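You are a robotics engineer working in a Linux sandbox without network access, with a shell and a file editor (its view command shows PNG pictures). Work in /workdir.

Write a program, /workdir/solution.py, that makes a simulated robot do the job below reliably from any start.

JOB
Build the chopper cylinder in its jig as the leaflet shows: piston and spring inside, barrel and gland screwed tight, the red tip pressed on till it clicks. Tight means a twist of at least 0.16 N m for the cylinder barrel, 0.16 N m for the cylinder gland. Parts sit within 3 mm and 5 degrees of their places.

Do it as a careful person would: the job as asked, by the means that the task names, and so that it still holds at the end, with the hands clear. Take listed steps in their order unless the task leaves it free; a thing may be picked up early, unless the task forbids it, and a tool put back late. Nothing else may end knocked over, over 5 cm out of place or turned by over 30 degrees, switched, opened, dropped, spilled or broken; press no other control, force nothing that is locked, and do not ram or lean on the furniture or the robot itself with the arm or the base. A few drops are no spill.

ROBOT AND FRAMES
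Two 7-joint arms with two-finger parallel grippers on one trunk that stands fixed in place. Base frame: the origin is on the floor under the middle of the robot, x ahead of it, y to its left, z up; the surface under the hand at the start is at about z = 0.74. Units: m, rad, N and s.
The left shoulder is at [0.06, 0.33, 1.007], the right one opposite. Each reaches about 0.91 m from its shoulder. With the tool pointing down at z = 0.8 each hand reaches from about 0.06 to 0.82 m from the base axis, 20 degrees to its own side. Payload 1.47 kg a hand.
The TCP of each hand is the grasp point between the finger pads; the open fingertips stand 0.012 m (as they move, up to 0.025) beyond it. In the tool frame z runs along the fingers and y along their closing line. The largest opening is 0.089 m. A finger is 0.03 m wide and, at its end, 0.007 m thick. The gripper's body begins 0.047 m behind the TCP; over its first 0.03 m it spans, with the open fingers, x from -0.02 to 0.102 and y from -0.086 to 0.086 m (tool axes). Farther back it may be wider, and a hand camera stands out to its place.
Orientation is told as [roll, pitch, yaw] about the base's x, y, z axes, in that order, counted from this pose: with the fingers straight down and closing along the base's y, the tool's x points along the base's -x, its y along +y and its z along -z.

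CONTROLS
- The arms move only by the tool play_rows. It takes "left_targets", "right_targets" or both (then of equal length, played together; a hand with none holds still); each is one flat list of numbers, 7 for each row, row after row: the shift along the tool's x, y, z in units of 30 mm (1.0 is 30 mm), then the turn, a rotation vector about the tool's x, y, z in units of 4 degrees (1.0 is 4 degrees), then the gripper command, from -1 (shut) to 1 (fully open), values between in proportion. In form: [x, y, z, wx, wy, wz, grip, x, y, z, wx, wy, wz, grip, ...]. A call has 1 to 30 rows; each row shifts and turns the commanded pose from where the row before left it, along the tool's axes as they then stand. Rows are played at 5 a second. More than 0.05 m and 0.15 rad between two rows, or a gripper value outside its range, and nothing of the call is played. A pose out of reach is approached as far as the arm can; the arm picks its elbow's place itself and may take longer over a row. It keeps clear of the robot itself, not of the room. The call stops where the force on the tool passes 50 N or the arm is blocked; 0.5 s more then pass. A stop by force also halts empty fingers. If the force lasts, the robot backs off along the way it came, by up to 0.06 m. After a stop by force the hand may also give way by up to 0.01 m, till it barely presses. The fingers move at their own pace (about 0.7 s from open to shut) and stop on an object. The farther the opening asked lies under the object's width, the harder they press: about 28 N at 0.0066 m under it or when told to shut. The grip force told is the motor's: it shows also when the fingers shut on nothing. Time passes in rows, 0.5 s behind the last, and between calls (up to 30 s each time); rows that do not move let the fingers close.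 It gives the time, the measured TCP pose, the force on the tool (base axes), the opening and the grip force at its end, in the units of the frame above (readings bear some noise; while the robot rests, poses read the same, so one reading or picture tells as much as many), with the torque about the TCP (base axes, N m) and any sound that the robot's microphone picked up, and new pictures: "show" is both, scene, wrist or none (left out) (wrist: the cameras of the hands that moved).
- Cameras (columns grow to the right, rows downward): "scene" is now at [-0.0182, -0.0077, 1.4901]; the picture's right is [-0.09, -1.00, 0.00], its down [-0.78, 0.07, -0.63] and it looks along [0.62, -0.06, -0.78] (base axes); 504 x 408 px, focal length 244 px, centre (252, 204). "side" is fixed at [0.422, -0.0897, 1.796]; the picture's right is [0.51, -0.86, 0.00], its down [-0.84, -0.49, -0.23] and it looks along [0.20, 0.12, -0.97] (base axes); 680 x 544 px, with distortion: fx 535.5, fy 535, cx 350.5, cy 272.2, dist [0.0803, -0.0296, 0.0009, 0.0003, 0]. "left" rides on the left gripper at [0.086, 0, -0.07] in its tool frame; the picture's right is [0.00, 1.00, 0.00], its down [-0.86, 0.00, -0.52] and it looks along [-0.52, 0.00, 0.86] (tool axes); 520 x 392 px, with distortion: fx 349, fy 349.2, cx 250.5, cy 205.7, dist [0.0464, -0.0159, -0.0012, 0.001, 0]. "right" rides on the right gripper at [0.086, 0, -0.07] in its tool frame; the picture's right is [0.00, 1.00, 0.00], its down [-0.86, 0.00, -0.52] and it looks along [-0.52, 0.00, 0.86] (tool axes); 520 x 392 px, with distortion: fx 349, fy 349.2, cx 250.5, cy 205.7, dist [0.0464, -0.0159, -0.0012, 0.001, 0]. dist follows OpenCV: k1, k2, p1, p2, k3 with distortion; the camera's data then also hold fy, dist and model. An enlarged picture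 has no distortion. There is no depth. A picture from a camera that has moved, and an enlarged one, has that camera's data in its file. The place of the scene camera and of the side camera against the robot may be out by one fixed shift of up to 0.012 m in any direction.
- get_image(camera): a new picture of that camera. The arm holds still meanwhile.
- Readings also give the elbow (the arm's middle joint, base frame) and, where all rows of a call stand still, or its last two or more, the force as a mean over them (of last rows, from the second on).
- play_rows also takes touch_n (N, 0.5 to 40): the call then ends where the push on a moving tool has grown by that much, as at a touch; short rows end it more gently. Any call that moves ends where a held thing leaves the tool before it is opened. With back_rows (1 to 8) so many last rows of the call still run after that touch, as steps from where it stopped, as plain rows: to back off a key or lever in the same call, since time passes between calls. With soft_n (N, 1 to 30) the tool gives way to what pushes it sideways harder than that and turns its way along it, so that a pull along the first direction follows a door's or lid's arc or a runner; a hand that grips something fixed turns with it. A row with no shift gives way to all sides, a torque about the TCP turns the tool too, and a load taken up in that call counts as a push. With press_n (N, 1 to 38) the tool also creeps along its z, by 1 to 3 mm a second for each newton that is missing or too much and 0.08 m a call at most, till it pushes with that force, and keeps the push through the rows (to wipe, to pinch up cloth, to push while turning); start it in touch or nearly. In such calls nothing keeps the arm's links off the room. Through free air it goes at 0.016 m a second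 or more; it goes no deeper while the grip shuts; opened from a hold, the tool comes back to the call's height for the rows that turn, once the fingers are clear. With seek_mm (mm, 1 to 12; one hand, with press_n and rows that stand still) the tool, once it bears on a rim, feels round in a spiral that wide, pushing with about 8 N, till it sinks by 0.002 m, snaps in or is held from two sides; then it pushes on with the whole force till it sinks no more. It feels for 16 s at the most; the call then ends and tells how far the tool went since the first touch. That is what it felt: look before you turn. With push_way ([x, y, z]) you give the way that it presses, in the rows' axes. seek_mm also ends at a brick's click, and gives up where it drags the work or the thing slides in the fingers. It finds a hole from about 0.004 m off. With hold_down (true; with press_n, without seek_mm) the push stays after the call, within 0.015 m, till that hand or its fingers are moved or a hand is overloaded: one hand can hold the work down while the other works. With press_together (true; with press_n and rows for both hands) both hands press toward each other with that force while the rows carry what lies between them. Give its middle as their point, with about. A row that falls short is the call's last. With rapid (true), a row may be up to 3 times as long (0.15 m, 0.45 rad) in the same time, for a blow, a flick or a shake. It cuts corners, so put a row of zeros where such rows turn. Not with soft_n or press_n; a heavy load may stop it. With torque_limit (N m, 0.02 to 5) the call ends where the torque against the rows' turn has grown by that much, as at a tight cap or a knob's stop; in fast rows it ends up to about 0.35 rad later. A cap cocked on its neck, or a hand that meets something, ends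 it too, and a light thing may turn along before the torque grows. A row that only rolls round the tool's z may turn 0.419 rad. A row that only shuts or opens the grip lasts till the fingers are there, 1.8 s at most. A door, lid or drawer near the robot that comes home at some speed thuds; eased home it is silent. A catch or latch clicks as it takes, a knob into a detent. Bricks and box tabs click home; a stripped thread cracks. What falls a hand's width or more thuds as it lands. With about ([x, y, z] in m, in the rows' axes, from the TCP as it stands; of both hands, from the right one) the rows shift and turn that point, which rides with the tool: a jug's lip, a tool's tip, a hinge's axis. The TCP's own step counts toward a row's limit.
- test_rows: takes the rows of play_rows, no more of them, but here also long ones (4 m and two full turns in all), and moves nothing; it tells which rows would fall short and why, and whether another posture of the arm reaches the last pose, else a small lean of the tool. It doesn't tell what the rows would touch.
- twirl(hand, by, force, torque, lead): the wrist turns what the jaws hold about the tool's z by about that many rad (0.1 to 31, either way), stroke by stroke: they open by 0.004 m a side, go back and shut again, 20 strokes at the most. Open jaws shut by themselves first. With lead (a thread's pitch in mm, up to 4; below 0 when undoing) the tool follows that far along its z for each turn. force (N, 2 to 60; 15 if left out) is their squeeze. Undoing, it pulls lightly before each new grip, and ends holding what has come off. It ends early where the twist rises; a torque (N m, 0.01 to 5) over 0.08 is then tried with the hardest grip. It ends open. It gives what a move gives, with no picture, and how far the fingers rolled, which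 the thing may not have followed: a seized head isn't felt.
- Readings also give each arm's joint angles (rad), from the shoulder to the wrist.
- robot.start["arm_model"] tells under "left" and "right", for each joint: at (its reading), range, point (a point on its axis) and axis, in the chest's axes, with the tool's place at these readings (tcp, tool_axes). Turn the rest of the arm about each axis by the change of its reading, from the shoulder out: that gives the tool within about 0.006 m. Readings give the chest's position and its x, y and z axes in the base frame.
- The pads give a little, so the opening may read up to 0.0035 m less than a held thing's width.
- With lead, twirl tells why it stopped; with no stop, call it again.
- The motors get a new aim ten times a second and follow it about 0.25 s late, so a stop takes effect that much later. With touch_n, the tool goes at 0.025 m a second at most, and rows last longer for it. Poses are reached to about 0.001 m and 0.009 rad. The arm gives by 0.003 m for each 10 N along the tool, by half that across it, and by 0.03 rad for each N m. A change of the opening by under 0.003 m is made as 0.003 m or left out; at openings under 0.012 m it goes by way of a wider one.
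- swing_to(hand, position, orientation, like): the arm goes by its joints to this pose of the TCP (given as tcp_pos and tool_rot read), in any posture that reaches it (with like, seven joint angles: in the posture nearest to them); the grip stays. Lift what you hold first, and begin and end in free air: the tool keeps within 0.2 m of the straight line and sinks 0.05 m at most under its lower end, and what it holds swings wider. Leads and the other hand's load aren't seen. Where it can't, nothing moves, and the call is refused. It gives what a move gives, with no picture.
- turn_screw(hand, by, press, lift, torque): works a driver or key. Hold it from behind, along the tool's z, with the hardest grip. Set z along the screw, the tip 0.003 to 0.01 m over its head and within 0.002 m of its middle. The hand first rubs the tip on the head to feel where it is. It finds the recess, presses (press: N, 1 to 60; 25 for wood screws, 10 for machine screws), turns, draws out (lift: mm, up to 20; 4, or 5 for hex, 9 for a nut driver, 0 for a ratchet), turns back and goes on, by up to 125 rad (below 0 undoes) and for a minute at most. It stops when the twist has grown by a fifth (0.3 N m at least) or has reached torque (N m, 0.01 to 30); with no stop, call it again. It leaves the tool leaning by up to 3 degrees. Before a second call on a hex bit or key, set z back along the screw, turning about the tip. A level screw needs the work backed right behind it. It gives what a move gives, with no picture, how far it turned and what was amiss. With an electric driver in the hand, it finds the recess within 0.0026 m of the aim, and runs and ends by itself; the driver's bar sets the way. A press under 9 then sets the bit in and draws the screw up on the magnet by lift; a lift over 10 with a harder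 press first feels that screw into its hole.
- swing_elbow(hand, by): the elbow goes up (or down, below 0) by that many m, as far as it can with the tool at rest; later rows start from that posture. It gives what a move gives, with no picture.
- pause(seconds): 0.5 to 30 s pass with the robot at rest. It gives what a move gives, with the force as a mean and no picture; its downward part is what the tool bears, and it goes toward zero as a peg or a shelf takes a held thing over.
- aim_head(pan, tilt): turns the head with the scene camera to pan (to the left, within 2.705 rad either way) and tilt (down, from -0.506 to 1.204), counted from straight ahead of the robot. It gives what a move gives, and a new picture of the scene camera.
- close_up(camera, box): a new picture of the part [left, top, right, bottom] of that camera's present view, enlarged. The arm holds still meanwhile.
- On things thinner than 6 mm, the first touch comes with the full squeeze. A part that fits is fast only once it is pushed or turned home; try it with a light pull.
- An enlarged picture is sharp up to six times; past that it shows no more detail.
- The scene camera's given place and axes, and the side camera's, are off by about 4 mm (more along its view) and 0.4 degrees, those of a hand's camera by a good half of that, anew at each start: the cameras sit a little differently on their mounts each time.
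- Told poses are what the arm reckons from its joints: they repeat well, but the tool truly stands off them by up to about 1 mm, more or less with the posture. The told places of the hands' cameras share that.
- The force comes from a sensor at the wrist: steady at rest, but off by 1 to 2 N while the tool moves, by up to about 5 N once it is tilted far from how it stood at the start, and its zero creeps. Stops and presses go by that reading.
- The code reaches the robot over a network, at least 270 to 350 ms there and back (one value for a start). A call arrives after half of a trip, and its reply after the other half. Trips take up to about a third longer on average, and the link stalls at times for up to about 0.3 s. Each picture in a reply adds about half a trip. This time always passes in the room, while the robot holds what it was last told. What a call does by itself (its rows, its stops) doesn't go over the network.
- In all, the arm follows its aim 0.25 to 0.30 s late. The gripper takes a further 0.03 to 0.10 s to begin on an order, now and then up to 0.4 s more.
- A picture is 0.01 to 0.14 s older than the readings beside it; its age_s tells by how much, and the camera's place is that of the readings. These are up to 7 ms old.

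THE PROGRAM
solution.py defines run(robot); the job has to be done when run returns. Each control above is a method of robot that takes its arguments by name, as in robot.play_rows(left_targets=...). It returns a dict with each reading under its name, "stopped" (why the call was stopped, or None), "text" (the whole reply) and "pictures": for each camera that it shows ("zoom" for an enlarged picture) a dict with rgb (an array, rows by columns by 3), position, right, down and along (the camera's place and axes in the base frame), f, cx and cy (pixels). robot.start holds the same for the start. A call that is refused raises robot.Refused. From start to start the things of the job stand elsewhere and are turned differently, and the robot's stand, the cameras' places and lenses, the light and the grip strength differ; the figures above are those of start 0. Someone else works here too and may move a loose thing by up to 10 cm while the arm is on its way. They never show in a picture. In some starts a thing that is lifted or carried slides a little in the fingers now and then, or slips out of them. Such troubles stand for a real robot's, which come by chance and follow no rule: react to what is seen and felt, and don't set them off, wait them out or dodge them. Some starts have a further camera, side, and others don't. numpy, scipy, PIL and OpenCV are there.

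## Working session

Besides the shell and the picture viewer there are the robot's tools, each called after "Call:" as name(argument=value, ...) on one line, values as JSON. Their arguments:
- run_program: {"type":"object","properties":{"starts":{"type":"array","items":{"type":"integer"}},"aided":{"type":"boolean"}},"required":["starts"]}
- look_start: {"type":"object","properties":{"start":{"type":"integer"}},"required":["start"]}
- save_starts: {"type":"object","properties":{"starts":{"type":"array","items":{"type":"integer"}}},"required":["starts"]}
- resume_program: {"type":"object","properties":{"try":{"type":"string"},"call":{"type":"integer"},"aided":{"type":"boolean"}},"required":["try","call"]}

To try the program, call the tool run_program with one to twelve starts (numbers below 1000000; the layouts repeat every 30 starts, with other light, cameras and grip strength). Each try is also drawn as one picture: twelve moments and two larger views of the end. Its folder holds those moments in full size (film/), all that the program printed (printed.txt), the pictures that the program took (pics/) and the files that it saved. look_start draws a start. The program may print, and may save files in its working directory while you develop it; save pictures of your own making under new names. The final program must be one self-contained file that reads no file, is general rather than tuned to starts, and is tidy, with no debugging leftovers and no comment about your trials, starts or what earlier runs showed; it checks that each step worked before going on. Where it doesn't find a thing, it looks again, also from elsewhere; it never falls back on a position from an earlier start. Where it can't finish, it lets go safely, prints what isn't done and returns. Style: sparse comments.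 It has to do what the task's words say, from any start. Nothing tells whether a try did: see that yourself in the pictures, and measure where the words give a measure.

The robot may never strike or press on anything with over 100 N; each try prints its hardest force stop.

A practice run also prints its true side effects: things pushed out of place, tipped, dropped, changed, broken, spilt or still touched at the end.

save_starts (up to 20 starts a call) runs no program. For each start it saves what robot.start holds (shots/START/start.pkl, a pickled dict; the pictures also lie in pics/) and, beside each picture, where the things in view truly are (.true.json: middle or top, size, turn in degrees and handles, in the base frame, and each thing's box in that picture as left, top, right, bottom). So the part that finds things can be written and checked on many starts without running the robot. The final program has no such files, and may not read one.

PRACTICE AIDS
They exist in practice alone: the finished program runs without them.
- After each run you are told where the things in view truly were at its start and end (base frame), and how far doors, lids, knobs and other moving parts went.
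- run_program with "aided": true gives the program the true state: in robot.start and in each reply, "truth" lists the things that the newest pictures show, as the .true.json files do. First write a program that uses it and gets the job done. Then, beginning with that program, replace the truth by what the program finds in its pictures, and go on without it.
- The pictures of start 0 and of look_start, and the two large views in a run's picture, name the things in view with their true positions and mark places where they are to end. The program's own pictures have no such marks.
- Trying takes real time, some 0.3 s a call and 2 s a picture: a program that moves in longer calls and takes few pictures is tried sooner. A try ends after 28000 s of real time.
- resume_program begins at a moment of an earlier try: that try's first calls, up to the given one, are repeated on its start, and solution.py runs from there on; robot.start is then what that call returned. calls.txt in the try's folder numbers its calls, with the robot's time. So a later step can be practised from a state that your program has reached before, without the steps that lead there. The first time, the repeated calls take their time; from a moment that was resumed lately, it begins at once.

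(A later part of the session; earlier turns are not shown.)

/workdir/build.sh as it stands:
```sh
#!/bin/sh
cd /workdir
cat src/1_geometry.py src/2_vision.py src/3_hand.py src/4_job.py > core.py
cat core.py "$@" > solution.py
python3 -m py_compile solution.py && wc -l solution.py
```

```bash
cd /workdir; sed -n 260,600p src/4_job.py; cat dev/plan.py dev/dbg.py dev/signs_log.py dev/sumlog.py dev/lg.sh
```

```text
    def close_in(self, name, least):
        """Brings open fingers just above a part; gives the hand, or None if the way has to be planned afresh."""
        bench = self.bench
        if name not in bench.parts:
            self.search(name)
        doubtful = self.setbacks or stance(bench.parts[name]) != "upright"
        if doubtful and name not in (*SYMMETRIC, *bench.inspected):
            self.inspect(name)
        choice = self.choose_grip(name, least)
        if not choice:
            return self.make_room(name, least)
        hand, q, track, R = choice
        (hover, grip), assumed, opening = track, bench.parts[name], PARTS[name].width + PLAY
        self.send(hand, q)
        if not self.look(hand, name):
            hand.shun()
            return self.search(name)
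        if differs(name, bench.parts[name], assumed, 0.005):
            return None
        if np.isinf(hand.rate(track[None], R[None], opening, [name], least=0.0)[1][0]):
            return hand.shun()
        top = ring_points(solid_rings(name), assumed)[:, 2].max()
        hand.jaws(opening)
        hand.approach(grip - R[:, 2] * (top + 0.034 + 0.015 * abs(R[2, 0]) - grip[2]) / -R[2, 2], R)
        if self.measure(hand, name):
            return hand
        hand.shun()
        hand.move(hover, R)

    def pick(self, name):
        """Takes a part and lifts it; gives the hand."""
        margins = (0.003, 0.003, 0.003, 0.006, 0.009, 0.003, 0.003)
        hand = next(filter(None, (self.close_in(name, least) for least in margins)), None)
        if not hand:
            raise Trouble(f"the {name} can't be pinned down")
        pose, R = self.bench.parts[name], hand.pose()[1]
        grip, R = min((grip for _, poses in grips(name, pose) for grip in poses),
                      key=lambda grip: np.linalg.norm(grip[1] - R))
        hand.approach(grip, R)
        hand.jaws(0)
        if not hand.holds(name):
            raise Trouble(f"the fingers missed the {name}")
        hand.part, hand.held = name, in_hand(name, pose, *hand.pose(), name in self.bench.either_way)
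        self.bench.forget(name)
        lift = np.array([[grip, grip + UP * (SAFE - TABLE)]])
        straight = np.isfinite(hand.rate(lift, R[None], PARTS[name].width, least=0.0)[1][0])
        hand.move(grip + (UP if straight else R[:, 2] / R[2, 2]) * (SAFE - TABLE), R)
        return hand

    def put_down(self, hand):
        """Sets the held part on a free place that both hands reach, upright if the grip allows."""
        name, held, lean = hand.part, hand.held, landing(hand.held)[1]
        places = np.array(list(product(np.arange(0.40, 0.61, 0.04), np.arange(-0.16, 0.17, 0.04), [TABLE])))
        room = np.minimum(self.bench.clearance(places[:, None] + UP * 0.02, np.zeros(1)),
                          self.bench.lookup(self.bench.top, places) - 0.04)
        price = np.maximum(0, 1 - room / 0.08) * 4 + 3 * np.linalg.norm(places[:, :2] - [0.5, 0], axis=1)
        keep = [i for i in np.argsort(price)[:16] if room[i] > 0.035]
        body = np.vstack([ring_points(solid_rings(name), held),
                          list(product((-0.018, 0.018), [0], [finger_reach(PARTS[name].width) + 0.002]))])
        height = -(body @ tool_axes(0, lean)[2]).min()
        axes = np.array([tool_axes(yaw, lean) for _ in keep for yaw in YAWS]).reshape(-1, 3, 3)
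        rest = np.repeat(places[keep], len(YAWS), 0) - axes @ middle(name, held) * [1, 1, 0] + UP * height
        away = rest - axes[:, :, 2] * 0.06 + UP * 0.01
        tracks = np.stack([rest + UP * (SAFE - TABLE), rest, away, away + UP * 0.1], 1)
        q, cost = hand.rate(tracks, axes, PARTS[name].width + PLAY)
        cost += hand.effort(q) + np.repeat(price[keep], len(YAWS))
        if not np.isfinite(cost).any():
            raise Trouble(f"there is no free place for the {name}")
        best = np.argmin(cost)
        self.send(hand, q[best])
        hand.approach(rest[best] + UP * 0.024, axes[best])
        if not hand.move(rest[best] - UP * 0.012, axes[best], step=0.002, touch_n=3):
            raise Trouble(f"the {name} did not come down on the bench")
        pose = hand.held_pose()
        axis = UP if pose.axis[2] > 0.7 else -UP if pose.axis[2] < -0.7 else unit(pose.axis * [1, 1, 0])
        hand.part, self.bench.parts[name] = None, resting(name, middle(name, pose)[:2], axis)
        hand.jaws(PARTS[name].width + PLAY)
        hand.play(hand.rows([(p, axes[best]) for p in tracks[best, 2:]]))

    def turn_over(self, hand):
        """Notes that the held part is the wrong way up."""
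        hand.held = reversed_pose(hand.part, hand.held)
        self.bench.either_way.discard(hand.part)

    def gauge(self, hand):
        """Feels the boss with the barrel's rim, to learn just how far the barrel stands out of the fingers."""
        R = hand.pose()[1]
        aside = hand.boss - R @ hand.held.base + 0.012 * R[:, 1]
        hand.approach(aside + UP * 0.016)
        if not hand.move(aside - UP * 0.009, step=0.002, touch_n=2):
            raise Trouble("the barrel does not meet the foot")
        error = hand.held_pose().base[2] - BOSS_TOP
        hand.held = hand.held._replace(base=hand.held.base - error * hand.held.axis)
        hand.move(hand.pose()[0] + UP * 0.011)

    def insert(self, hand):
        """Brings the held part into its place and lets go; tells whether it went in."""
        name, part = hand.part, PARTS[hand.part]
        cost, q, track, R = self.entry(hand, name, hand.held)
        if np.isinf(cost):
            return False
        hover, mouth, seat = track
        self.send(hand, q)
        hand.approach(mouth, R)

        def over(height):
            return hand.boss + UP * height - hand.pose()[1] @ hand.held.base

        def proud():
            return hand.held_pose().base[2] - BOSS_TOP - part.seat

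        if name == "barrel":
            self.gauge(hand)
        for height in (part.rim + 0.011, part.rim + 0.004, part.seat - (0.0 if name == "spring" else 0.008)):
            if hand.move(over(height), step=0.002, touch_n=3):
                break
        if proud() > 0.002:
            hand.press(8, rows=min(30, 8 + int(proud() / 0.003)))
        if proud() > part.slack:
            hand.press(8, rows=2, seek_mm=4)
        seated = proud() < part.slack
        if name == "barrel" and proud() < -0.003:
            # The barrel's ends look alike, but only one takes the foot's thread; the other slips over it.
            seated = False
            self.turn_over(hand)
        if seated:
            hand.part = None
            self.bench.build_in(name)
            hand.jaws(part.width + PLAY)
        p, R = hand.pose()
        hand.play(hand.rows([(np.r_[p[:2], mouth[2]], R), (hover, R)], step=0.01))
        return seated

    def choose_sweep(self, name):
        """The hand, first posture, first yaw, span and lean of the best stroke around a part in the jig."""
        part, options = PARTS[name], []
        yaws = np.linspace(0, -2 * np.pi, 48, endpoint=False)
        for hand, lean in product(self.hands, np.radians([0, -6, 6, -12, 12, -18, 18])):
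            low = hand.boss + UP * (part.seat + part.bare - 0.002)
            p, axes = (np.array(v) for v in zip(*[upright_grip(name, low, yaw, lean) for yaw in yaws]))
            q, cost = hand.rate(np.stack([p - 0.07 * axes[:, :, 2], p], 1), axes, part.width + PLAY, self.bench.built)
            for first, steps in product(range(48), (20, 16, 12, 8, 5)):
                window = (first + np.arange(steps + 1)) % 48
                if np.abs(np.diff(q[window], axis=0)).max() < 0.5:
                    price = cost[window].mean() + 0.3 * cost[window].max() + 4 * lean ** 2 + 8 / steps
                    price += 0.5 * hand.effort(q[[first]])[0]
                    options.append((price, hand, q[first], yaws[first], steps * 2 * np.pi / 48, lean))
        best = min(options, key=lambda option: option[0])
        if np.isinf(best[0]):
            raise Trouble(f"no hand has room to turn the {name}")
        return best[1:]

    def screw(self, name):
        """Turns a part down its thread stroke by stroke, then tightens it in small steps by the twist felt."""
        part = PARTS[name]
        hand, q, yaw, span, lean = self.choose_sweep(name)
        low = hand.boss + UP * (part.seat + part.bare - 0.002)

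        def at(angle):
            return upright_grip(name, low - UP * PITCH * angle / (2 * np.pi), yaw - angle, lean)

        def angle():
            x = hand.pose()[1][:, 0]
            return (yaw - np.arctan2(-x[1], -x[0]) + 1.0) % (2 * np.pi) - 1.0

        def arc(goal):
            return hand.rows([at(a) for a in np.linspace(angle(), goal, int(abs(goal - angle()) / 0.135) + 2)[1:]])

        def twist():
            return (hand.read("torque") + np.cross(hand.pose()[0] - low, hand.read("contact_force")))[2]

        self.send(hand, q)
        hand.jaws(part.width + PLAY)
        hand.approach(*at(0))
        turned, snug, peak = 0.0, False, 0.0
        while turned < 5 * 2 * np.pi:
            idle = twist()
            hand.jaws(0)
            if not hand.holds(name):
                raise Trouble(f"the {name} is not where it should be turned")
            if snug:
                peak = 0.0
                for step in np.arange(0.05, min(span, 0.7), 0.05):
                    hand.move(*at(angle() + 0.05))
                    peak = max(peak, twist() - idle)
                    if peak > TWIST_AIMED or (step > 0.22 and peak < 0.06):
                        break
                snug = peak > 0.06
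            else:
                snug = hand.play(arc(span), torque_limit=0.1)
            turned += max(angle(), 0.5)
            hand.jaws(part.width + PLAY)
            if peak > 1.25 * TWIST_NEEDED:
                break
            hand.play(arc(0))
        p, R = hand.pose()
        if peak < 0.06:
            self.take_off(hand, name)
            raise Trouble(f"the {name} does not take the thread")
        hand.move(p - 0.07 * R[:, 2])
        if peak <= 1.25 * TWIST_NEEDED:
            raise Trouble(f"the {name} does not come tight")

    def take_off(self, hand, name):
        """Lifts off a part that spins freely between the fingers, to try its other end."""
        hand.jaws(0)
        self.bench.built.remove(name)
        hand.part, hand.held = name, in_hand(name, self.bench.parts.pop(name), *hand.pose())
        self.turn_over(hand)
        hand.move(hand.pose()[0] + UP * 0.085, step=0.01)

    def square(self, name):
        """Pinches a part from two sides, so that it stands straight."""
        part = PARTS[name]
        hand, q, yaw, span, lean = self.choose_sweep(name)
        self.send(hand, q)
        hand.jaws(part.width + PLAY)
        for angle in (0, min(span, np.pi / 2)):
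            hand.approach(*upright_grip(name, hand.boss + UP * (part.seat + part.bare), yaw - angle, lean))
            hand.jaws(0)
            there = hand.holds(name)
            hand.jaws(part.width + PLAY)
            if not there:
                self.bench.built.remove(name)
                raise Trouble(f"the {name} has come off")
        hand.move(hand.pose()[0] + UP * 0.035)

    def click(self):
        """Presses on the tip with shut fingers till it has clicked home."""
        options = []
        for hand, lean in product(self.hands, np.radians([0, -8, 8, -16, 16, -24])):
            axes = np.array([tool_axes(yaw, lean) for yaw in YAWS])
            corner = [0.012 * np.sign(lean), 0, finger_reach(0)]
            home = hand.boss + UP * (PARTS["tip"].home + PARTS["tip"].height + 0.003 * abs(lean)) - axes @ corner
            q, cost = hand.rate(np.stack([home + UP * 0.03, home], 1), axes, 0.0, self.bench.built)
            best = np.argmin(cost + hand.effort(q))
            options.append((cost[best] + 5 * lean ** 2, hand, q[best], home[best], axes[best]))
        cost, hand, q, home, R = min(options, key=lambda option: option[0])
        if np.isinf(cost):
            raise Trouble("no hand has room to press the tip")
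        self.send(hand, q)
        hand.jaws(0)
        hand.approach(home + UP * 0.012, R)
        if not hand.move(home - UP * 0.004, R, step=0.002, touch_n=3):
            raise Trouble("the tip is not under the fingers")
        hand.heard = ""
        for force in (20, 29, 38):
            if "snap" not in hand.heard:
                hand.press(force, rows=8)
        if "snap" not in hand.heard:
            hand.move(hand.pose()[0] - UP * 0.006, step=0.001)
        clicked = "snap" in hand.heard or hand.pose()[0][2] - home[2] < 0.001
        hand.move(home + UP * 0.06, step=0.01)
        if not clicked:
            raise Trouble("the tip has not clicked home")

    def fit(self, name):
        """Builds one part in; it is set down and taken afresh till the grip suits."""
        bench = self.bench
        if self.setbacks and name not in bench.built and self.in_place(name):
            bench.build_in(name)
        for _ in range(6):
            if name not in bench.built:
                hand = self.pick(name)
                if not self.insert(hand):
                    self.put_down(hand)
        if name not in bench.built:
            raise Trouble(f"the {name} won't go in")
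        if name in THREADED:
            self.screw(name)
        elif name == "tip":
            self.square(name)
            self.click()
        elif not self.in_place(name):
            bench.built.remove(name)
            raise Trouble(f"the {name} is not in the barrel")

    def let_go(self):
        """Sets down what is held and lifts the hands off the work."""
        for hand in self.hands:
            p, R = hand.pose()
            if p[2] < SAFE + 0.08:
                if not hand.part:
                    hand.jaws(max(hand.opening, hand.read("gripper_width") + PLAY / 2))
                hand.move(p + (UP if hand.part else -R[:, 2]) * (SAFE + 0.08 - p[2]), touch_n=8)
            if hand.part:
                self.put_down(hand)

    def withdraw(self):
        self.let_go()
        for hand in self.hands:
            hand.park()

    def attempt(self, step, *arguments):
        """Runs a step, and after trouble again from a safe state."""
        for hand in self.hands:
            hand.shunned = []
        for self.setbacks in range(TRIES):
            try:
                if self.setbacks:
                    self.let_go()
                return step(*arguments)
            except Trouble as trouble:
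                if self.setbacks == TRIES - 1:
                    raise
                print(f"Trying again: {trouble}.")
                self.bench.inspected.clear()
                for hand in self.hands:
                    hand.shun()

    def build(self):
        self.attempt(self.prepare)
        for name in PARTS:
            self.attempt(self.fit, name)
            self.done.append(name)


def run(robot):
    job = Job(robot)
    try:
        job.build()
        print("The cylinder is built.")
    except Trouble as trouble:
        print(f"Stopped: {trouble}. Not done: {', '.join(name for name in PARTS if name not in job.done)}.")
    try:
        job.attempt(job.withdraw)
    except Trouble as trouble:
        print(f"The hands are not parked: {trouble}.")
exec(open('lib.py').read())
class Fake:
    class Refused(Exception): pass
    def __init__(s,n): s.start=pickle.load(open(f'/workdir/shots/{n}/start.pkl','rb'))
def layout(n):
    T={}
    for f in glob.glob(f'/workdir/shots/{n}/pics/*.true.json'):
        for t in json.load(open(f))['things']: T[t['name']]=t
    return T
def job_for(n):
    J=Job(Fake(n)); T=layout(n); b=J.bench
    if 'cylinder foot' not in T or any(NAMES[k] not in T for k in PARTS): return None
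    b.boss=np.r_[np.array(T['cylinder foot']['centre'][:2])+[.0065,0],BOSS_TOP]; b.jig_axes=turn(UP*np.pi/2)
    b.map=Lens(np.array([0,0,1.5]),np.array([[0.0,-1,0],[-1,0,0],[0,0,-1]]),608,np.array([448,880.])); b.walls=np.ones((704,896)); b.top=b.walls
    for k in PARTS:
        t=T[NAMES[k]]; b.parts[k]=resting(k,t['centre'][:2],UP if t['tilt']==0 else heading(np.radians(t['yaw'])))
    for h in J.hands:
        h.boss=b.boss; J.link.readings[h.side+'_joint angles']=np.r_[h.PARKED,0]
    return J
def lean(R): return np.degrees(np.arctan2(-R[2, 0], -R[2, 2])).round()
def yaw(R): return np.degrees(np.arctan2(R[1, 1], R[0, 1]) - np.pi / 2).round() % 360
if __name__=='__main__':
  for n in range(30):
    J=job_for(n)
    if not J: continue
    t=time.time(); c=J.choose_grip('barrel')
    if not c: print(n,'NONE'); continue
    h,q,(hov,p),R=c; held=in_hand('barrel',J.bench.parts['barrel'],p,R,True); e=J.entry(h,'barrel',held)
    print(n,h.side,'pick',yaw(R),lean(R),'entry',round(e[0],2),(yaw(e[3]),lean(e[3]),e[1]) if e[3] is not None else '',round(time.time()-t,1))


# ---- development logging ----
import pickle, time, traceback
np.set_printoptions(precision=4, suppress=True, linewidth=200)
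_log = open('log.txt', 'w', buffering=1)
_rec = open('rec.pkl', 'wb')
_names = {'barrel': 'cylinder barrel', 'piston': 'piston with rod', 'spring': 'return spring', 'gland': 'cylinder gland', 'tip': 'rod tip', 'foot': 'cylinder foot'}
_state = dict(n=0, truth={}, tag='')
def say(*a): print(*a, file=_log)
_link_call = Link.call
def _call(self, tool, **k):
    try:
        reply = _link_call(self, tool, **k)
    except Refusal as e:
        say('      refused', tool, e); raise
    self.readings.update(reply); _state['n'] += 1
    for t in reply.get('truth') or []:
        _state['truth'][t['name']] = dict(t, n=_state['n'])
    side = k.get('hand') or ('left' if 'left_targets' in k else 'right' if 'right_targets' in k else None)
    if side:
        r = self.readings
        extra = [x for x in reply['text'].split('\n') if not x.startswith(('time', 'left_', 'right_', 'chest', 'head', 'left joints', 'right joints', 'stops so far'))]
        opts = {a: b for a, b in k.items() if a in ('touch_n', 'press_n', 'seek_mm', 'torque_limit')}
        say(f"      [{_state['n']}] {r['time']} {tool[:5]} {side[0]} n={len(k.get(side + '_targets', [])) // 7} {opts or ''} p={r[side + '_tcp_pos']} F={r[side + '_contact_force']} Tz={r[side + '_torque'][2]} w={r[side + '_gripper_width']}", ' | '.join(e[:150] for e in extra))
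    for cam, pic in (reply.get('pictures') or {}).items():
        if cam == 'zoom':
            pickle.dump(dict(n=_state['n'], tag=_state['tag'], camera=k.get('camera'), png=cv2.imencode('.png', pic['rgb'][..., ::-1])[1], lens=tuple(Lens.of(pic)), truth=reply.get('truth'),
                             read={a: b for a, b in self.readings.items() if a not in ('pictures', 'text', 'arm_model', 'truth')}, error=_state.get('job') and {h.side: h.camera.error for h in _state['job'].hands},
                             held=_state.get('job') and {h.side: h.part and (h.part, tuple(h.held)) for h in _state['job'].hands}), _rec); _rec.flush()
            say(f"      [{_state['n']}] picture {k.get('camera')} {_state['tag']}")
    return reply
Link.call = _call
def truth_of(name):
    t = _state['truth'].get(_names[name])
    return t if t and _state['n'] - t['n'] < 2 else None
def versus(name, pose):
    t = truth_of(name)
    if t is None or pose is None: return ''
    return f"true {t['centre']} tilt {t['tilt']} yaw {t['yaw']} err_mm {((middle(name, pose) - t['centre']) * 1000).round(1)} axis {pose.axis.round(2)}"
def wrap(cls, method, after=None):
    inner = getattr(cls, method)
    def outer(self, *a, **k):
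        label = ' '.join(x.side if isinstance(x, Hand) else x for x in a if isinstance(x, (Hand, str)))
        old, _state['tag'] = _state['tag'], f'{method} {label}'
        if cls is Job: _state['job'] = self
        say(f'> {method} {label}'); t = time.process_time()
        try:
            out = inner(self, *a, **k)
        except Trouble as e:
            say(f'! {method}: {e}'); raise
        finally:
            _state['tag'] = old
        if after: say(f'< {method} {label} ({time.process_time() - t:.1f}s)', after(self, out, *a))
        return out
    setattr(cls, method, outer)
def _lean(R): return np.degrees(np.arctan2(-R[2, 0], -R[2, 2])).round()
def _yaw(R): return np.degrees(np.arctan2(R[1, 1], R[0, 1]) - np.pi / 2).round() % 360
wrap(Job, 'survey', lambda s, o, *a: '\n'.join([str(o) + str(s.bench.boss) + str(s.bench.jig_axes[:, 0] if s.bench.boss is not None else '')] + [f'    {n} {versus(n, p)}' for n, p in s.bench.parts.items()]))
wrap(Job, 'calibrate', lambda s, o, h: f"boss {h.boss} error {h.camera.error * 1000} foot {(_state['truth'].get('cylinder foot') or {}).get('centre')}")
wrap(Job, 'look', lambda s, o, h, n: f'{o} {versus(n, s.bench.parts.get(n))}')
wrap(Job, 'measure', lambda s, o, h, n: f'{bool(o)} {versus(n, s.bench.parts.get(n))}')
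wrap(Job, 'choose_grip', lambda s, o, n, *a: o and f'{o[0].side} yaw {_yaw(o[3])} lean {_lean(o[3])} q {o[1].round(2)}')
wrap(Job, 'choose_sweep', lambda s, o, n: f'{o[0].side} {np.degrees(o[2:]).round()} q {o[1].round(2)}')
for m in ('search', 'pick', 'put_down', 'screw', 'click', 'let_go'): wrap(Job, m)
wrap(Job, 'insert', lambda s, o, h: o)
_run = run
def run(robot):
    pickle.dump({k: v for k, v in robot.start.items()}, open('start.pkl', 'wb'))
    try:
        _run(robot)
    except Exception:
        say(traceback.format_exc()); raise
_share = View.share
def _share2(self, name, boss):
    say('  shares', name, {n: round(float(_share(self, n, boss)), 2) for n in PARTS}); return _share(self, name, boss)
View.share = _share2
wrap(Job, 'in_place', lambda s, o, n: o)
for m in ("square", "gauge", 'take_off', 'turn_over', 'make_room', 'shove'): wrap(Job, m)
wrap(Job, 'inspect', lambda s, o, n: f'{n in s.bench.inspected} {versus(n, s.bench.parts.get(n))}')
import sys,re,glob
import numpy as np
for d in sorted(glob.glob(f'/workdir/runs/{sys.argv[1]}*'),key=lambda s:(s.split('/')[-1][:3],int(s.split('start')[-1]))):
    L=open(d+'/log.txt').read().split('\n'); out=[]; cur=''
    for i,l in enumerate(L):
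        if l.startswith('> '): cur=l[2:] if not l.startswith(('> choose','> look','> measure')) else cur
        if l.startswith('!'): out.append(l[:90])
        if 'seek_mm' in l: out.append('SEEK '+cur+' '+re.sub(r'.*w=[\d.]+','',l)[:170])
        if 'heard' in l: out.append(cur+':'+re.search(r'heard[^|]*',l).group(0).strip()+(' @'+re.search(r"press_n': \d+",l).group(0)[10:] if 'press_n' in l else ''))
        m=re.match(r'  inhand (\w+) (\w+) true .* tilt (\d+) .*err_mm \[(.*?)\]',l)
        if m:
            e=np.array(m.group(4).split(),float)
            if np.abs(e).max()>2.3 or 3<int(m.group(3))<86: out.append(f'inhand {m.group(1)} {m.group(2)} tilt {m.group(3)} {e}')
        if l.startswith('> screw'):
            j=i+1
            while j<len(L) and not (L[j].startswith(('> pick','> let_go','> click'))): j+=1
            T=[float(re.search(r'Tz=(\S+)',x).group(1)) for x in L[i:j] if 'Tz=' in x]
            n=sum('torque_limit' in x for x in L[i:j]); sw=[x for x in L[i:j] if x.startswith('< choose_sweep')][0]
            out.append(f"{l[8:]} {re.search(r'(left|right) (.*?\])',sw).group(0)} strokes {n} peak {max(T)}")
        if l.startswith('< measure') and 'False' in l: out.append('MOVED? '+l[10:110])
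        if "{'press_n': 8}" in l: out.append('nudge '+[x for x in L[:i] if x.startswith('> pick')][-1][7:])
        if l.startswith('> click'): out.append('click')
        if l.startswith('> search'): out.append(l[2:])
        if l.startswith('Traceback'): out.append('TRACEBACK '+L[-3][:100])
    print(d.split('/')[-1],'; '.join(out))
#!/bin/bash
# condensed log
grep -v "^      \[\|^> choose\|^> look\|^> measure\|shares\|^> in_place\|^> survey\|^> calibrate" runs/$1/log.txt | cut -c1-170
```

```bash
cd /workdir; ./build.sh dev/dbg.py dev/signs_log.py; cd dev; timeout 500 python3 plan.py
```

```text
1442 solution.py
0 right pick 1.0 18.0 entry 0.39 (np.float64(210.0), np.float64(-72.0), array([ 0.66,  0.7 , -0.03,  2.09,  0.13, -0.91, -0.03])) 0.9
1 left pick 308.0 24.0 entry 0.19 (np.float64(165.0), np.float64(-66.0), array([ 0.54,  0.5 , -0.06,  2.37,  0.26, -0.88, -0.04])) 0.5
4 left pick 227.0 18.0 entry 0.39 (np.float64(150.0), np.float64(-72.0), array([ 0.38,  0.61,  0.02,  2.29, -0.13, -1.02,  0.02])) 0.7
5 left pick 126.0 18.0 entry 0.39 (np.float64(165.0), np.float64(-72.0), array([ 0.46,  0.66, -0.04,  2.18,  0.19, -0.96, -0.03])) 0.7
6 left pick 188.0 24.0 entry 0.44 (np.float64(240.0), np.float64(-66.0), array([ 1.03,  0.93, -0.35,  1.21, -0.82,  1.46,  2.1 ])) 0.6
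7 left pick 59.0 24.0 entry 0.18 (np.float64(165.0), np.float64(-66.0), array([ 0.48,  0.58, -0.06,  2.2 ,  0.2 , -0.79, -0.04])) 0.8
8 left pick 218.0 18.0 entry 0.38 (np.float64(150.0), np.float64(-72.0), array([ 0.53,  0.65, -0.  ,  2.2 ,  0.  , -0.97, -0.  ])) 0.7
9 left pick 246.0 18.0 entry 0.68 (np.float64(240.0), np.float64(-72.0), array([ 1.06,  0.99, -0.38,  1.19, -0.87,  1.51,  2.12])) 0.6
10 left pick 201.0 18.0 entry 0.39 (np.float64(150.0), np.float64(-72.0), array([ 0.38,  0.61,  0.02,  2.29, -0.13, -1.02,  0.02])) 0.9
11 right pick 117.0 18.0 entry 0.39 (np.float64(210.0), np.float64(-72.0), array([ 0.38,  0.61,  0.02,  2.29, -0.13, -1.02,  0.02])) 0.7
12 right pick 72.0 37.0 entry 0.27 (np.float64(285.0), np.float64(-53.0), array([ 0.26,  0.97,  0.38,  1.07,  0.7 ,  1.05, -1.72])) 0.4
13 right pick 39.0 24.0 entry 0.17 (np.float64(210.0), np.float64(-66.0), array([ 0.53,  0.57, -0.  ,  2.22,  0.  , -0.8 , -0.  ])) 0.4
14 left pick 329.0 24.0 entry 0.17 (np.float64(150.0), np.float64(-66.0), array([ 0.53,  0.57, -0.  ,  2.22,  0.  , -0.8 , -0.  ])) 0.5
15 left pick 215.0 24.0 entry 0.44 (np.float64(240.0), np.float64(-66.0), array([ 1.03,  0.93, -0.35,  1.21, -0.82,  1.46,  2.1 ])) 0.6
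16 left pick 222.0 18.0 entry 0.58 (np.float64(165.0), np.float64(-72.0), array([ 0.36,  0.56, -0.01,  2.42,  0.09, -1.1 , -0.01])) 0.6
17 right pick 283.0 18.0 entry 0.39 (np.float64(210.0), np.float64(-72.0), array([ 0.38,  0.61,  0.02,  2.29, -0.13, -1.02,  0.02])) 0.9
18 right pick 352.0 18.0 entry 0.49 (np.float64(195.0), np.float64(-72.0), array([ 0.7 ,  0.63, -0.1 ,  2.26,  0.38, -1.  , -0.04])) 0.5
19 right pick 52.0 18.0 entry 0.39 (np.float64(210.0), np.float64(-72.0), array([ 0.66,  0.7 , -0.03,  2.09,  0.13, -0.91, -0.03])) 0.6
20 right pick 204.0 -0.0 entry inf  0.3
21 left pick 184.0 18.0 entry 0.38 (np.float64(150.0), np.float64(-72.0), array([ 0.51,  0.87,  0.  ,  1.72, -0.02, -0.71,  0.01])) 0.8
22 left pick 232.0 18.0 entry 0.38 (np.float64(150.0), np.float64(-72.0), array([ 0.53,  0.65, -0.  ,  2.2 ,  0.  , -0.97, -0.  ])) 0.6
23 right pick 329.0 18.0 entry 0.43 (np.float64(210.0), np.float64(-72.0), array([ 0.9 ,  0.84, -0.11,  1.8 ,  0.39, -0.75, -0.11])) 0.5
24 left pick 293.0 24.0 entry 0.18 (np.float64(150.0), np.float64(-66.0), array([ 0.68,  0.62, -0.05,  2.12,  0.14, -0.75, -0.03])) 0.4
25 right pick 132.0 18.0 entry 0.39 (np.float64(210.0), np.float64(-72.0), array([ 0.38,  0.61,  0.02,  2.29, -0.13, -1.02,  0.02])) 0.7
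26 left pick 347.0 18.0 entry 0.38 (np.float64(150.0), np.float64(-72.0), array([ 0.58,  0.78, -0.01,  1.92,  0.06, -0.82, -0.02])) 0.9
27 left pick 250.0 24.0 entry 0.38 (np.float64(60.0), np.float64(-66.0), array([-0.14,  1.07,  0.33,  0.95,  0.72,  1.71, -2.1 ])) 0.9
28 right pick 332.0 24.0 entry 0.45 (np.float64(285.0), np.float64(-66.0), array([-0.12,  1.03,  0.4 ,  1.07,  0.82,  1.39, -2.  ])) 0.4
29 left pick 97.0 24.0 entry 0.19 (np.float64(165.0), np.float64(-66.0), array([ 0.54,  0.5 , -0.06,  2.37,  0.26, -0.88, -0.04])) 0.7
```

Call:
run_program(starts=[6,20,9,12,15,27,28,2,3,16,21,23], aided=true)

```text
start 6: the program ran to its end; ended at 582 s after 245 calls; force stops 0; side effects: none; picture: runs/026_start6/film.png
truly, at the start (base frame, m): piston with rod middle [0.505, 0.075, 0.792], turned 47.0 degrees; return spring middle [0.596, 0.229, 0.758], turned -76.0 degrees; cylinder barrel middle [0.519, 0.01, 0.76], turned 8.0 degrees; cylinder gland middle [0.611, 0.157, 0.753], turned 173.0 degrees; rod tip middle [0.652, -0.049, 0.749], turned 133.0 degrees; cylinder foot middle [0.624, 0.05, 0.768], turned -90.0 degrees; leaflet middle [0.834, -0.029, 0.873], turned -82.0 degrees
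truly, at the end (base frame, m): piston with rod middle [0.631, 0.05, 0.836], turned 19.0 degrees; return spring middle [0.631, 0.05, 0.816], turned -87.0 degrees; cylinder barrel middle [0.63, 0.05, 0.809], turned -112.0 degrees; cylinder gland middle [0.63, 0.05, 0.849], turned -175.0 degrees; rod tip middle [0.631, 0.05, 0.886], turned 134.0 degrees
The cylinder is built.

start 20: the program ran to its end; ended at 620 s after 272 calls; force stops 0; side effects: none; picture: runs/026_start20/film.png
truly, at the start (base frame, m): piston with rod middle [0.745, 0.172, 0.792], turned -137.0 degrees; return spring middle [0.635, -0.25, 0.758], turned -36.0 degrees; cylinder barrel middle [0.692, -0.164, 0.76], turned 24.0 degrees; cylinder gland middle [0.558, -0.224, 0.753], turned -100.0 degrees; rod tip middle [0.652, 0.123, 0.749], turned -36.0 degrees; cylinder foot middle [0.673, 0.0, 0.768], turned -90.0 degrees
truly, at the end (base frame, m): piston with rod middle [0.68, 0.0, 0.836], turned -152.0 degrees; return spring middle [0.68, -0.001, 0.816], turned -17.0 degrees; cylinder barrel middle [0.68, 0.0, 0.809], turned 121.0 degrees; cylinder gland middle [0.68, 0.0, 0.849], turned -78.0 degrees; rod tip middle [0.68, 0.0, 0.886], turned -20.0 degrees
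The cylinder is built.

start 9: the program ran to its end; ended at 626 s after 262 calls; force stops 0; side effects: none; picture: runs/026_start9/film.png
truly, at the start (base frame, m): piston with rod middle [0.5, 0.047, 0.792], turned 127.0 degrees; return spring middle [0.722, -0.003, 0.758], turned -125.0 degrees; cylinder barrel middle [0.688, 0.19, 0.76], turned -114.0 degrees; cylinder gland middle [0.712, -0.121, 0.753], turned 44.0 degrees; rod tip middle [0.736, 0.1, 0.749], turned -124.0 degrees; cylinder foot middle [0.623, 0.05, 0.768], turned -90.0 degrees
truly, at the end (base frame, m): piston with rod middle [0.63, 0.05, 0.836], turned 158.0 degrees; return spring middle [0.63, 0.05, 0.816], turned -157.0 degrees; cylinder barrel middle [0.63, 0.05, 0.809], turned -58.0 degrees; cylinder gland middle [0.63, 0.05, 0.849], turned 68.0 degrees; rod tip middle [0.63, 0.05, 0.886], turned -139.0 degrees
The cylinder is built.

start 12: the program ran to its end; ended at 647 s after 266 calls; force stops 0; side effects: none; picture: runs/026_start12/film.png
truly, at the start (base frame, m): piston with rod middle [0.519, 0.044, 0.792], turned -78.0 degrees; return spring middle [0.733, 0.176, 0.758], turned -41.0 degrees; cylinder barrel middle [0.753, 0.085, 0.76], turned 72.0 degrees; cylinder gland middle [0.468, 0.173, 0.753], turned 30.0 degrees; rod tip middle [0.641, -0.114, 0.749], turned 120.0 degrees; cylinder foot middle [0.623, 0.15, 0.768], turned -90.0 degrees
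truly, at the end (base frame, m): piston with rod middle [0.63, 0.149, 0.836], turned -84.0 degrees; return spring middle [0.63, 0.149, 0.816], turned -21.0 degrees; cylinder barrel middle [0.63, 0.15, 0.809], turned 173.0 degrees; cylinder gland middle [0.63, 0.15, 0.849], turned 80.0 degrees; rod tip middle [0.63, 0.149, 0.886], turned 150.0 degrees
The cylinder is built.

start 15: the program ran to its end; ended at 539 s after 225 calls; force stops 0; side effects: none; picture: runs/026_start15/film.png
truly, at the start (base frame, m): piston with rod middle [0.42, 0.132, 0.792], turned -87.0 degrees; return spring middle [0.385, -0.129, 0.758], turned -54.0 degrees; cylinder barrel middle [0.513, 0.177, 0.76], turned 35.0 degrees; cylinder gland middle [0.589, -0.069, 0.753], turned -128.0 degrees; rod tip middle [0.617, 0.158, 0.749], turned -65.0 degrees; cylinder foot middle [0.624, 0.05, 0.768], turned -90.0 degrees
truly, at the end (base frame, m): piston with rod middle [0.63, 0.049, 0.836], turned -26.0 degrees; return spring middle [0.63, 0.049, 0.816], turned -6.0 degrees; cylinder barrel middle [0.63, 0.05, 0.809], turned -111.0 degrees; cylinder gland middle [0.63, 0.05, 0.849], turned -103.0 degrees; rod tip middle [0.63, 0.049, 0.886], turned -65.0 degrees
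The cylinder is built.

start 27: the program ran to its end; ended at 557 s after 232 calls; force stops 0; side effects: none; picture: runs/026_start27/film.png
truly, at the start (base frame, m): piston with rod middle [0.531, 0.06, 0.792], turned -123.0 degrees; return spring middle [0.718, 0.214, 0.758], turned 35.0 degrees; cylinder barrel middle [0.53, 0.248, 0.76], turned 70.0 degrees; cylinder gland middle [0.474, -0.033, 0.753], turned 90.0 degrees; rod tip middle [0.561, -0.188, 0.749], turned 96.0 degrees; cylinder foot middle [0.624, 0.1, 0.768], turned -90.0 degrees
truly, at the end (base frame, m): piston with rod middle [0.63, 0.1, 0.836], turned -130.0 degrees; return spring middle [0.629, 0.099, 0.816], turned 32.0 degrees; cylinder barrel middle [0.63, 0.1, 0.809], turned 66.0 degrees; cylinder gland middle [0.63, 0.1, 0.849], turned 126.0 degrees; rod tip middle [0.63, 0.1, 0.886], turned 97.0 degrees
The cylinder is built.

start 28: the program ran to its end; ended at 561 s after 252 calls; force stops 0; side effects: none; picture: runs/026_start28/film.png
truly, at the start (base frame, m): piston with rod middle [0.581, -0.1, 0.792], turned 146.0 degrees; return spring middle [0.592, -0.22, 0.758], turned 169.0 degrees; cylinder barrel middle [0.8, -0.078, 0.76], turned 152.0 degrees; cylinder gland middle [0.697, -0.335, 0.753], turned 62.0 degrees; rod tip middle [0.562, 0.018, 0.749], turned -68.0 degrees; cylinder foot middle [0.673, -0.05, 0.768], turned -90.0 degrees
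truly, at the end (base frame, m): piston with rod middle [0.68, -0.05, 0.836], turned 57.0 degrees; return spring middle [0.679, -0.05, 0.816], turned 147.0 degrees; cylinder barrel middle [0.68, -0.05, 0.809], turned -70.0 degrees; cylinder gland middle [0.68, -0.05, 0.849], turned 70.0 degrees; rod tip middle [0.68, -0.05, 0.886], turned -99.0 degrees
Trying again: the fingers missed the spring.
The cylinder is built.

start 2: the program ran to its end; ended at 530 s after 232 calls; force stops 0; side effects: none; picture: runs/026_start2/film.png
truly, at the start (base frame, m): piston with rod middle [0.673, 0.071, 0.792], turned 33.0 degrees; return spring middle [0.695, -0.296, 0.758], turned -95.0 degrees; cylinder barrel middle [0.57, -0.005, 0.76], turned 168.0 degrees; cylinder gland middle [0.763, -0.287, 0.753], turned -124.0 degrees; rod tip middle [0.803, 0.034, 0.749], turned -35.0 degrees
truly, at the end (base frame, m): piston with rod middle [0.68, -0.051, 0.836], turned 38.0 degrees; return spring middle [0.68, -0.05, 0.816], turned -59.0 degrees; cylinder barrel middle [0.68, -0.05, 0.809], turned -142.0 degrees; cylinder gland middle [0.68, -0.05, 0.849], turned -83.0 degrees; rod tip middle [0.68, -0.051, 0.886], turned -49.0 degrees
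The cylinder is built.

start 3: the program ran to its end; ended at 550 s after 232 calls; force stops 0; side effects: none; picture: runs/026_start3/film.png
truly, at the start (base frame, m): piston with rod middle [0.622, 0.267, 0.792], turned -60.0 degrees; return spring middle [0.72, 0.325, 0.758], turned -44.0 degrees; cylinder barrel middle [0.76, 0.175, 0.76], turned -171.0 degrees; cylinder gland middle [0.635, -0.031, 0.753], turned 127.0 degrees; rod tip middle [0.657, -0.145, 0.749], turned 28.0 degrees
truly, at the end (base frame, m): piston with rod middle [0.63, 0.15, 0.836], turned -75.0 degrees; return spring middle [0.63, 0.149, 0.816], turned -42.0 degrees; cylinder barrel middle [0.63, 0.15, 0.809], turned 172.0 degrees; cylinder gland middle [0.63, 0.15, 0.849], turned 136.0 degrees; rod tip middle [0.63, 0.15, 0.886], turned 61.0 degrees
The cylinder is built.

start 16: the program ran to its end; ended at 653 s after 291 calls; force stops 0; side effects: none; picture: runs/026_start16/film.png
truly, at the start (base frame, m): piston with rod middle [0.478, 0.052, 0.792], turned 150.0 degrees; return spring middle [0.689, -0.002, 0.758], turned -46.0 degrees; cylinder barrel middle [0.584, 0.048, 0.76], turned 42.0 degrees; cylinder gland middle [0.555, -0.103, 0.753], turned 90.0 degrees; rod tip middle [0.763, -0.029, 0.749], turned -6.0 degrees; cylinder foot middle [0.624, 0.15, 0.768], turned -90.0 degrees
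truly, at the end (base frame, m): piston with rod middle [0.63, 0.15, 0.836], turned -81.0 degrees; return spring middle [0.63, 0.151, 0.816], turned -59.0 degrees; cylinder barrel middle [0.63, 0.15, 0.809], turned 166.0 degrees; cylinder gland middle [0.63, 0.15, 0.849], turned 113.0 degrees; rod tip middle [0.63, 0.15, 0.886], turned 9.0 degrees
Trying again: the piston slipped out of the fingers.
Trying again: the spring slipped out of the fingers.
The cylinder is built.

start 21: the program ran to its end; ended at 714 s after 300 calls; force stops 0; side effects: none; picture: runs/026_start21/film.png
truly, at the start (base frame, m): piston with rod middle [0.635, 0.271, 0.792], turned -57.0 degrees; return spring middle [0.747, -0.16, 0.758], turned 133.0 degrees; cylinder barrel middle [0.576, 0.165, 0.76], turned -176.0 degrees; cylinder gland middle [0.63, -0.039, 0.753], turned 136.0 degrees; rod tip middle [0.522, -0.24, 0.749], turned -150.0 degrees; cylinder foot middle [0.723, -0.05, 0.768], turned -90.0 degrees
truly, at the end (base frame, m): piston with rod middle [0.731, -0.05, 0.836], turned -69.0 degrees; return spring middle [0.728, -0.051, 0.816], turned 125.0 degrees; cylinder barrel middle [0.73, -0.05, 0.809], turned -130.0 degrees; cylinder gland middle [0.73, -0.05, 0.849], turned 145.0 degrees; rod tip middle [0.731, -0.05, 0.886], turned 1.0 degrees
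Trying again: the piston slipped out of the fingers.
The cylinder is built.

start 23: the program ran to its end; ended at 581 s after 251 calls; force stops 0; side effects: none; picture: runs/026_start23/film.png
truly, at the start (base frame, m): piston with rod middle [0.527, -0.009, 0.792], turned -34.0 degrees; return spring middle [0.496, 0.048, 0.758], turned 103.0 degrees; cylinder barrel middle [0.668, 0.034, 0.76], turned -31.0 degrees; cylinder gland middle [0.539, -0.128, 0.753], turned 180.0 degrees; rod tip middle [0.748, 0.109, 0.749], turned 162.0 degrees; cylinder foot middle [0.624, 0.15, 0.768], turned -90.0 degrees
truly, at the end (base frame, m): piston with rod middle [0.63, 0.149, 0.836], turned -34.0 degrees; return spring middle [0.63, 0.15, 0.816], turned 122.0 degrees; cylinder barrel middle [0.63, 0.15, 0.809], turned 180.0 degrees; cylinder gland middle [0.63, 0.15, 0.849], turned -157.0 degrees; rod tip middle [0.63, 0.149, 0.886], turned -168.0 degrees
The cylinder is built.
```

```bash
cd /workdir; python3 dev/sumlog.py 026
```

```text
026_start2 barrel right [-150.  150.    0.] strokes 8 peak 0.27; gland right [-127.  120.   -6.] strokes 9 peak 0.25; click; click :heard: snap @20
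026_start3 barrel left [-188.  150.    0.] strokes 8 peak 0.27; gland left [-188.  150.    0.] strokes 8 peak 0.28; nudge tip; click; click :heard: snap @38
026_start6 barrel left [-90. 150.   0.] strokes 8 peak 0.27; MOVED? left gland (0.1s) False true [0.531, 0.208, 0.753] tilt 0 yaw 175.0 err_mm [ 80.  -50.   -0.2] axis ; search gland; gland left [-105.  150.    0.] strokes 8 peak 0.26; nudge tip; click; click :heard: snap @38
026_start9 barrel left [-120.  150.    0.] strokes 8 peak 0.26; nudge piston; gland right [-97. 120.  -6.] strokes 9 peak 0.27; nudge tip; click; click :heard: snap @38
026_start12 nudge barrel; barrel left [-82. 150.   0.] strokes 8 peak 0.25; gland left [-105.  150.    0.] strokes 8 peak 0.29; MOVED? left tip (0.1s) False true [0.64, -0.186, 0.749] tilt 0 yaw 119.0 err_mm [ 3.1 71.9  0. ] axis [0. 0; nudge tip; click; click :heard: snap @29
026_start15 barrel left [-60. 150.   0.] strokes 8 peak 0.27; nudge piston; gland left [-112.  150.    0.] strokes 8 peak 0.27; nudge tip; click; click :heard: snap @29
026_start16 MOVED? left barrel (0.1s) False true [0.547, 0.005, 0.76] tilt 90 yaw 133.0 err_mm [37.8 44.3  0. ] axis [ ; search barrel; barrel left [-188.  150.    0.] strokes 8 peak 0.26; insert left:heard: thud; ! insert: the piston slipped out of the fingers; nudge piston; pick spring:heard: thud; ! pick: the spring slipped out of the fingers; gland left [-188.  150.    0.] strokes 8 peak 0.27; click; click :heard: snap @20
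026_start20 MOVED? right barrel (0.0s) False true [0.537, 0.114, 0.76] tilt 90 yaw -65.0 err_mm [ -44.9 -125.3   15. ] ; search barrel; nudge barrel; barrel right [-90. 120.  -6.] strokes 9 peak 0.3; nudge piston; gland right [-90. 120.  -6.] strokes 9 peak 0.29; click; click :heard: snap @20
026_start21 barrel right [-97. 120. -12.] strokes 9 peak 0.25; ! pick: the piston slipped out of the fingers; gland right [-112.   90.  -12.] strokes 12 peak 0.24; MOVED? right tip (0.1s) False true [0.429, -0.24, 0.749] tilt 0 yaw -148.0 err_mm [93.4 -0.3  0. ] axis [0.; nudge tip; SEEK insert right  the right tool went since the first touch: [0.0018, 0.0002, -0.0023]; click; click :heard: snap @38
026_start23 barrel left [-120.  150.    0.] strokes 8 peak 0.28; gland left [-180.  150.    0.] strokes 8 peak 0.26; nudge tip; click; click :heard: snap @29
026_start27 barrel left [-195.  150.    0.] strokes 8 peak 0.26; gland left [-195.  150.    0.] strokes 8 peak 0.28; click; click :heard: snap @20
026_start28 barrel right [-15. 150.   0.] strokes 8 peak 0.28; ! pick: the fingers missed the spring; search spring; gland right [-112.  150.    0.] strokes 8 peak 0.27; click; click :heard: snap @29
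```

```bash
cd /workdir; grep -n -A60 "> pick spring" runs/026_start28/log.txt | cut -c1-230 | head -75
```

```text
154:> pick spring
155-> choose_grip spring
156-< choose_grip spring (0.9s) right yaw 195.0 lean -7.0 q [ 0.2   0.17  0.    2.05  0.01  0.8  -0.07]
157-      [119] 264.4 swing r n=0  p=[0.5754, -0.2232, 0.9043] F=[0.4, -0.3, 0.4] Tz=0.01 w=0.0281 
158-> look right spring
159-      [120] picture right look right spring
160-< look right spring (0.1s) True true [0.592, -0.22, 0.758] tilt 0 yaw 169.0 err_mm [-0.2  0.1  0. ] axis [0. 0. 1.]
161-      [121] 267.0 play_ r n=1  p=[0.5756, -0.2242, 0.9042] F=[0.5, -0.2, 0.6] Tz=0.0 w=0.0439 
162-      [122] 271.7 play_ r n=4 {'touch_n': 5} p=[0.5854, -0.222, 0.8118] F=[0.2, -0.3, 0.7] Tz=0.01 w=0.0439 
163-> measure right spring
164-      [123] picture right measure right spring
165-< measure right spring (0.1s) True true [0.592, -0.22, 0.758] tilt 0 yaw 169.0 err_mm [-0.2  0.1  0. ] axis [0. 0. 1.]
166-      [124] 274.2 play_ r n=1 {'touch_n': 5} p=[0.5907, -0.2208, 0.7838] F=[0.4, 0.0, 0.5] Tz=0.0 w=0.0439 
167-      [125] 275.8 play_ r n=1  p=[0.5903, -0.2208, 0.7842] F=[0.4, 0.0, 0.6] Tz=0.0 w=0.0 
168-! pick: the fingers missed the spring
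169-> let_go 
170-      [126] 277.0 play_ r n=1  p=[0.5903, -0.2208, 0.7842] F=[0.2, 0.0, 0.6] Tz=0.0 w=0.0079 
171-      [127] 284.2 play_ r n=6 {'touch_n': 8} p=[0.5725, -0.2248, 0.9396] F=[0.4, -0.2, 0.4] Tz=0.0 w=0.0079 
172-> in_place spring
173-      [128] 287.0 swing r n=0  p=[0.6695, -0.0562, 0.9538] F=[0.1, -0.3, 0.4] Tz=0.0 w=0.0079 
174-      [129] picture right in_place spring
175-  shares spring {'barrel': 0.4, 'piston': 0.27, 'spring': 0.0, 'gland': 0.39, 'tip': 0.0}
176-< in_place spring (0.1s) False
177:> pick spring
178-> choose_grip spring
179-< choose_grip spring (1.1s) right yaw 210.0 lean 14.0 q [ 0.26  0.61 -0.02  1.33 -0.06  1.43 -0.26]
180-      [130] 290.1 swing r n=0  p=[0.6206, -0.2049, 0.9055] F=[0.0, -0.2, 0.3] Tz=0.0 w=0.0079 
181-> look right spring
182-      [131] picture right look right spring
183-< look right spring (0.1s) False true [0.676, -0.225, 0.758] tilt 0 yaw 165.0 err_mm [-84.2   5.1   0. ] axis [0. 0. 1.]
184-> search spring
185-> survey 
186-      [132] 293.1 swing r n=0  p=[0.2482, -0.5497, 0.9983] F=[0.0, -0.1, 0.6] Tz=-0.01 w=0.0079 
187-      [134] picture scene survey 
188-      [135] picture scene survey 
189-      [136] picture scene survey 
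190-      [137] picture scene survey 
191-< survey  (0.8s) ['spring', 'gland', 'tip'][ 0.679  -0.0501  0.784 ][ 0.0523 -0.9986  0.    ]
192-    spring true [0.676, -0.225, 0.758] tilt 0 yaw 165.0 err_mm [-0.8 -1.5 -4. ] axis [ 0.97 -0.26  0.  ]
193-    gland true [0.697, -0.335, 0.753] tilt 0 yaw 62.0 err_mm [-4.2  0.4 -0.2] axis [0. 0. 1.]
194-    tip true [0.562, 0.018, 0.749] tilt 0 yaw -68.0 err_mm [-3.6  0.2  0. ] axis [0. 0. 1.]
195-    barrel true [0.68, -0.05, 0.809] tilt 0 yaw -69.0 err_mm [-1.  -0.1  0. ] axis [0. 0. 1.]
196-    piston true [0.68, -0.051, 0.836] tilt 0 yaw 56.0 err_mm [-1.   0.9  0. ] axis [0. 0. 1.]
197-> choose_grip spring
198-< choose_grip spring (0.4s) right yaw 345.0 lean 24.0 q [ 0.35  0.22 -0.1   2.13 -0.41  0.45 -2.3 ]
199-      [138] 300.9 swing r n=0  p=[0.6164, -0.2112, 0.8907] F=[1.4, -0.1, 0.2] Tz=-0.01 w=0.0079 
200-> look right spring
201-      [139] picture right look right spring
202-< look right spring (0.3s) True true [0.676, -0.225, 0.758] tilt 0 yaw 165.0 err_mm [-2.3 -0.3  0. ] axis [0. 0. 1.]
203-> choose_grip spring
204-< choose_grip spring (0.7s) right yaw 285.0 lean -7.0 q [ 0.07  0.6   0.04  1.39  0.11  1.17 -1.77]
205-      [140] 304.4 swing r n=0  p=[0.6775, -0.2414, 0.9047] F=[-0.4, -0.4, 0.1] Tz=0.0 w=0.0079 
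206-> look right spring
207-      [141] picture right look right spring
208-< look right spring (0.4s) True true [0.676, -0.225, 0.758] tilt 0 yaw 165.0 err_mm [-1.4  0.2  0. ] axis [0. 0. 1.]
209-      [142] 307.5 play_ r n=1  p=[0.6774, -0.2418, 0.9048] F=[-0.5, -0.3, 0.0] Tz=0.0 w=0.0439 
210-      [143] 312.2 play_ r n=4 {'touch_n': 5} p=[0.6757, -0.2295, 0.8115] F=[-0.3, -0.3, -0.1] Tz=0.01 w=0.0439 
211-> measure right spring
212-      [144] picture right measure right spring
213-< measure right spring (0.1s) True true [0.676, -0.225, 0.758] tilt 0 yaw 165.0 err_mm [-1.4  0.3  0. ] axis [0. 0. 1.]
214-      [145] 314.7 play_ r n=1 {'touch_n': 5} p=[0.6752, -0.2271, 0.7843] F=[-0.4, -0.1, 0.0] Tz=-0.01 w=0.0439 
215-      [146] 315.9 play_ r n=1  p=[0.6751, -0.2271, 0.7842] F=[-0.3, -0.2, 0.1] Tz=0.0 w=0.0281 
216-      [147] 317.8 play_ r n=5  p=[0.6746, -0.2267, 0.9052] F=[-0.3, -0.4, 0.0] Tz=0.0 w=0.0281 
217-> insert right
218-      [148] 320.1 swing r n=0  p=[0.6901, -0.1413, 0.9869] F=[0.0, -0.6, -0.1] Tz=0.01 w=0.0281 
219-      [149] 321.4 swing r n=0  p=[0.6799, -0.0537, 0.9623] F=[-0.5, -0.3, -0.1] Tz=0.0 w=0.0281 
220-      [150] 322.9 play_ r n=1 {'touch_n': 5} p=[0.6781, -0.0527, 0.9517] F=[0.3, -0.6, 0.0] Tz=0.0 w=0.0281 
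221-      [151] 330.0 play_ r n=27 {'touch_n': 3} p=[0.6783, -0.0509, 0.9002] F=[-0.2, -0.3, -0.3] Tz=0.0 w=0.0281 
222-      [152] 331.9 play_ r n=5 {'touch_n': 3} p=[0.6785, -0.0524, 0.8925] F=[-0.2, -0.2, -0.1] Tz=0.01 w=0.0281 
223-      [153] 334.8 play_ r n=10 {'touch_n': 3} p=[0.6789, -0.0512, 0.8736] F=[-0.1, -0.3, -0.3] Tz=0.01 w=0.0281 
224-      [154] 336.1 play_ r n=1  p=[0.6789, -0.0516, 0.8734] F=[-0.1, -0.3, -0.1] Tz=0.01 w=0.0439 
225-      [155] 339.0 play_ r n=10  p=[0.6785, -0.0532, 0.9621] F=[-0.3, -0.4, -0.2] Tz=0.0 w=0.0439 
226-< insert right (0.1s) True
227-> in_place spring
228-      [156] 340.3 swing r n=0  p=[0.6786, -0.0608, 0.954] F=[-0.1, -0.1, 0.0] Tz=0.0 w=0.0439 
```

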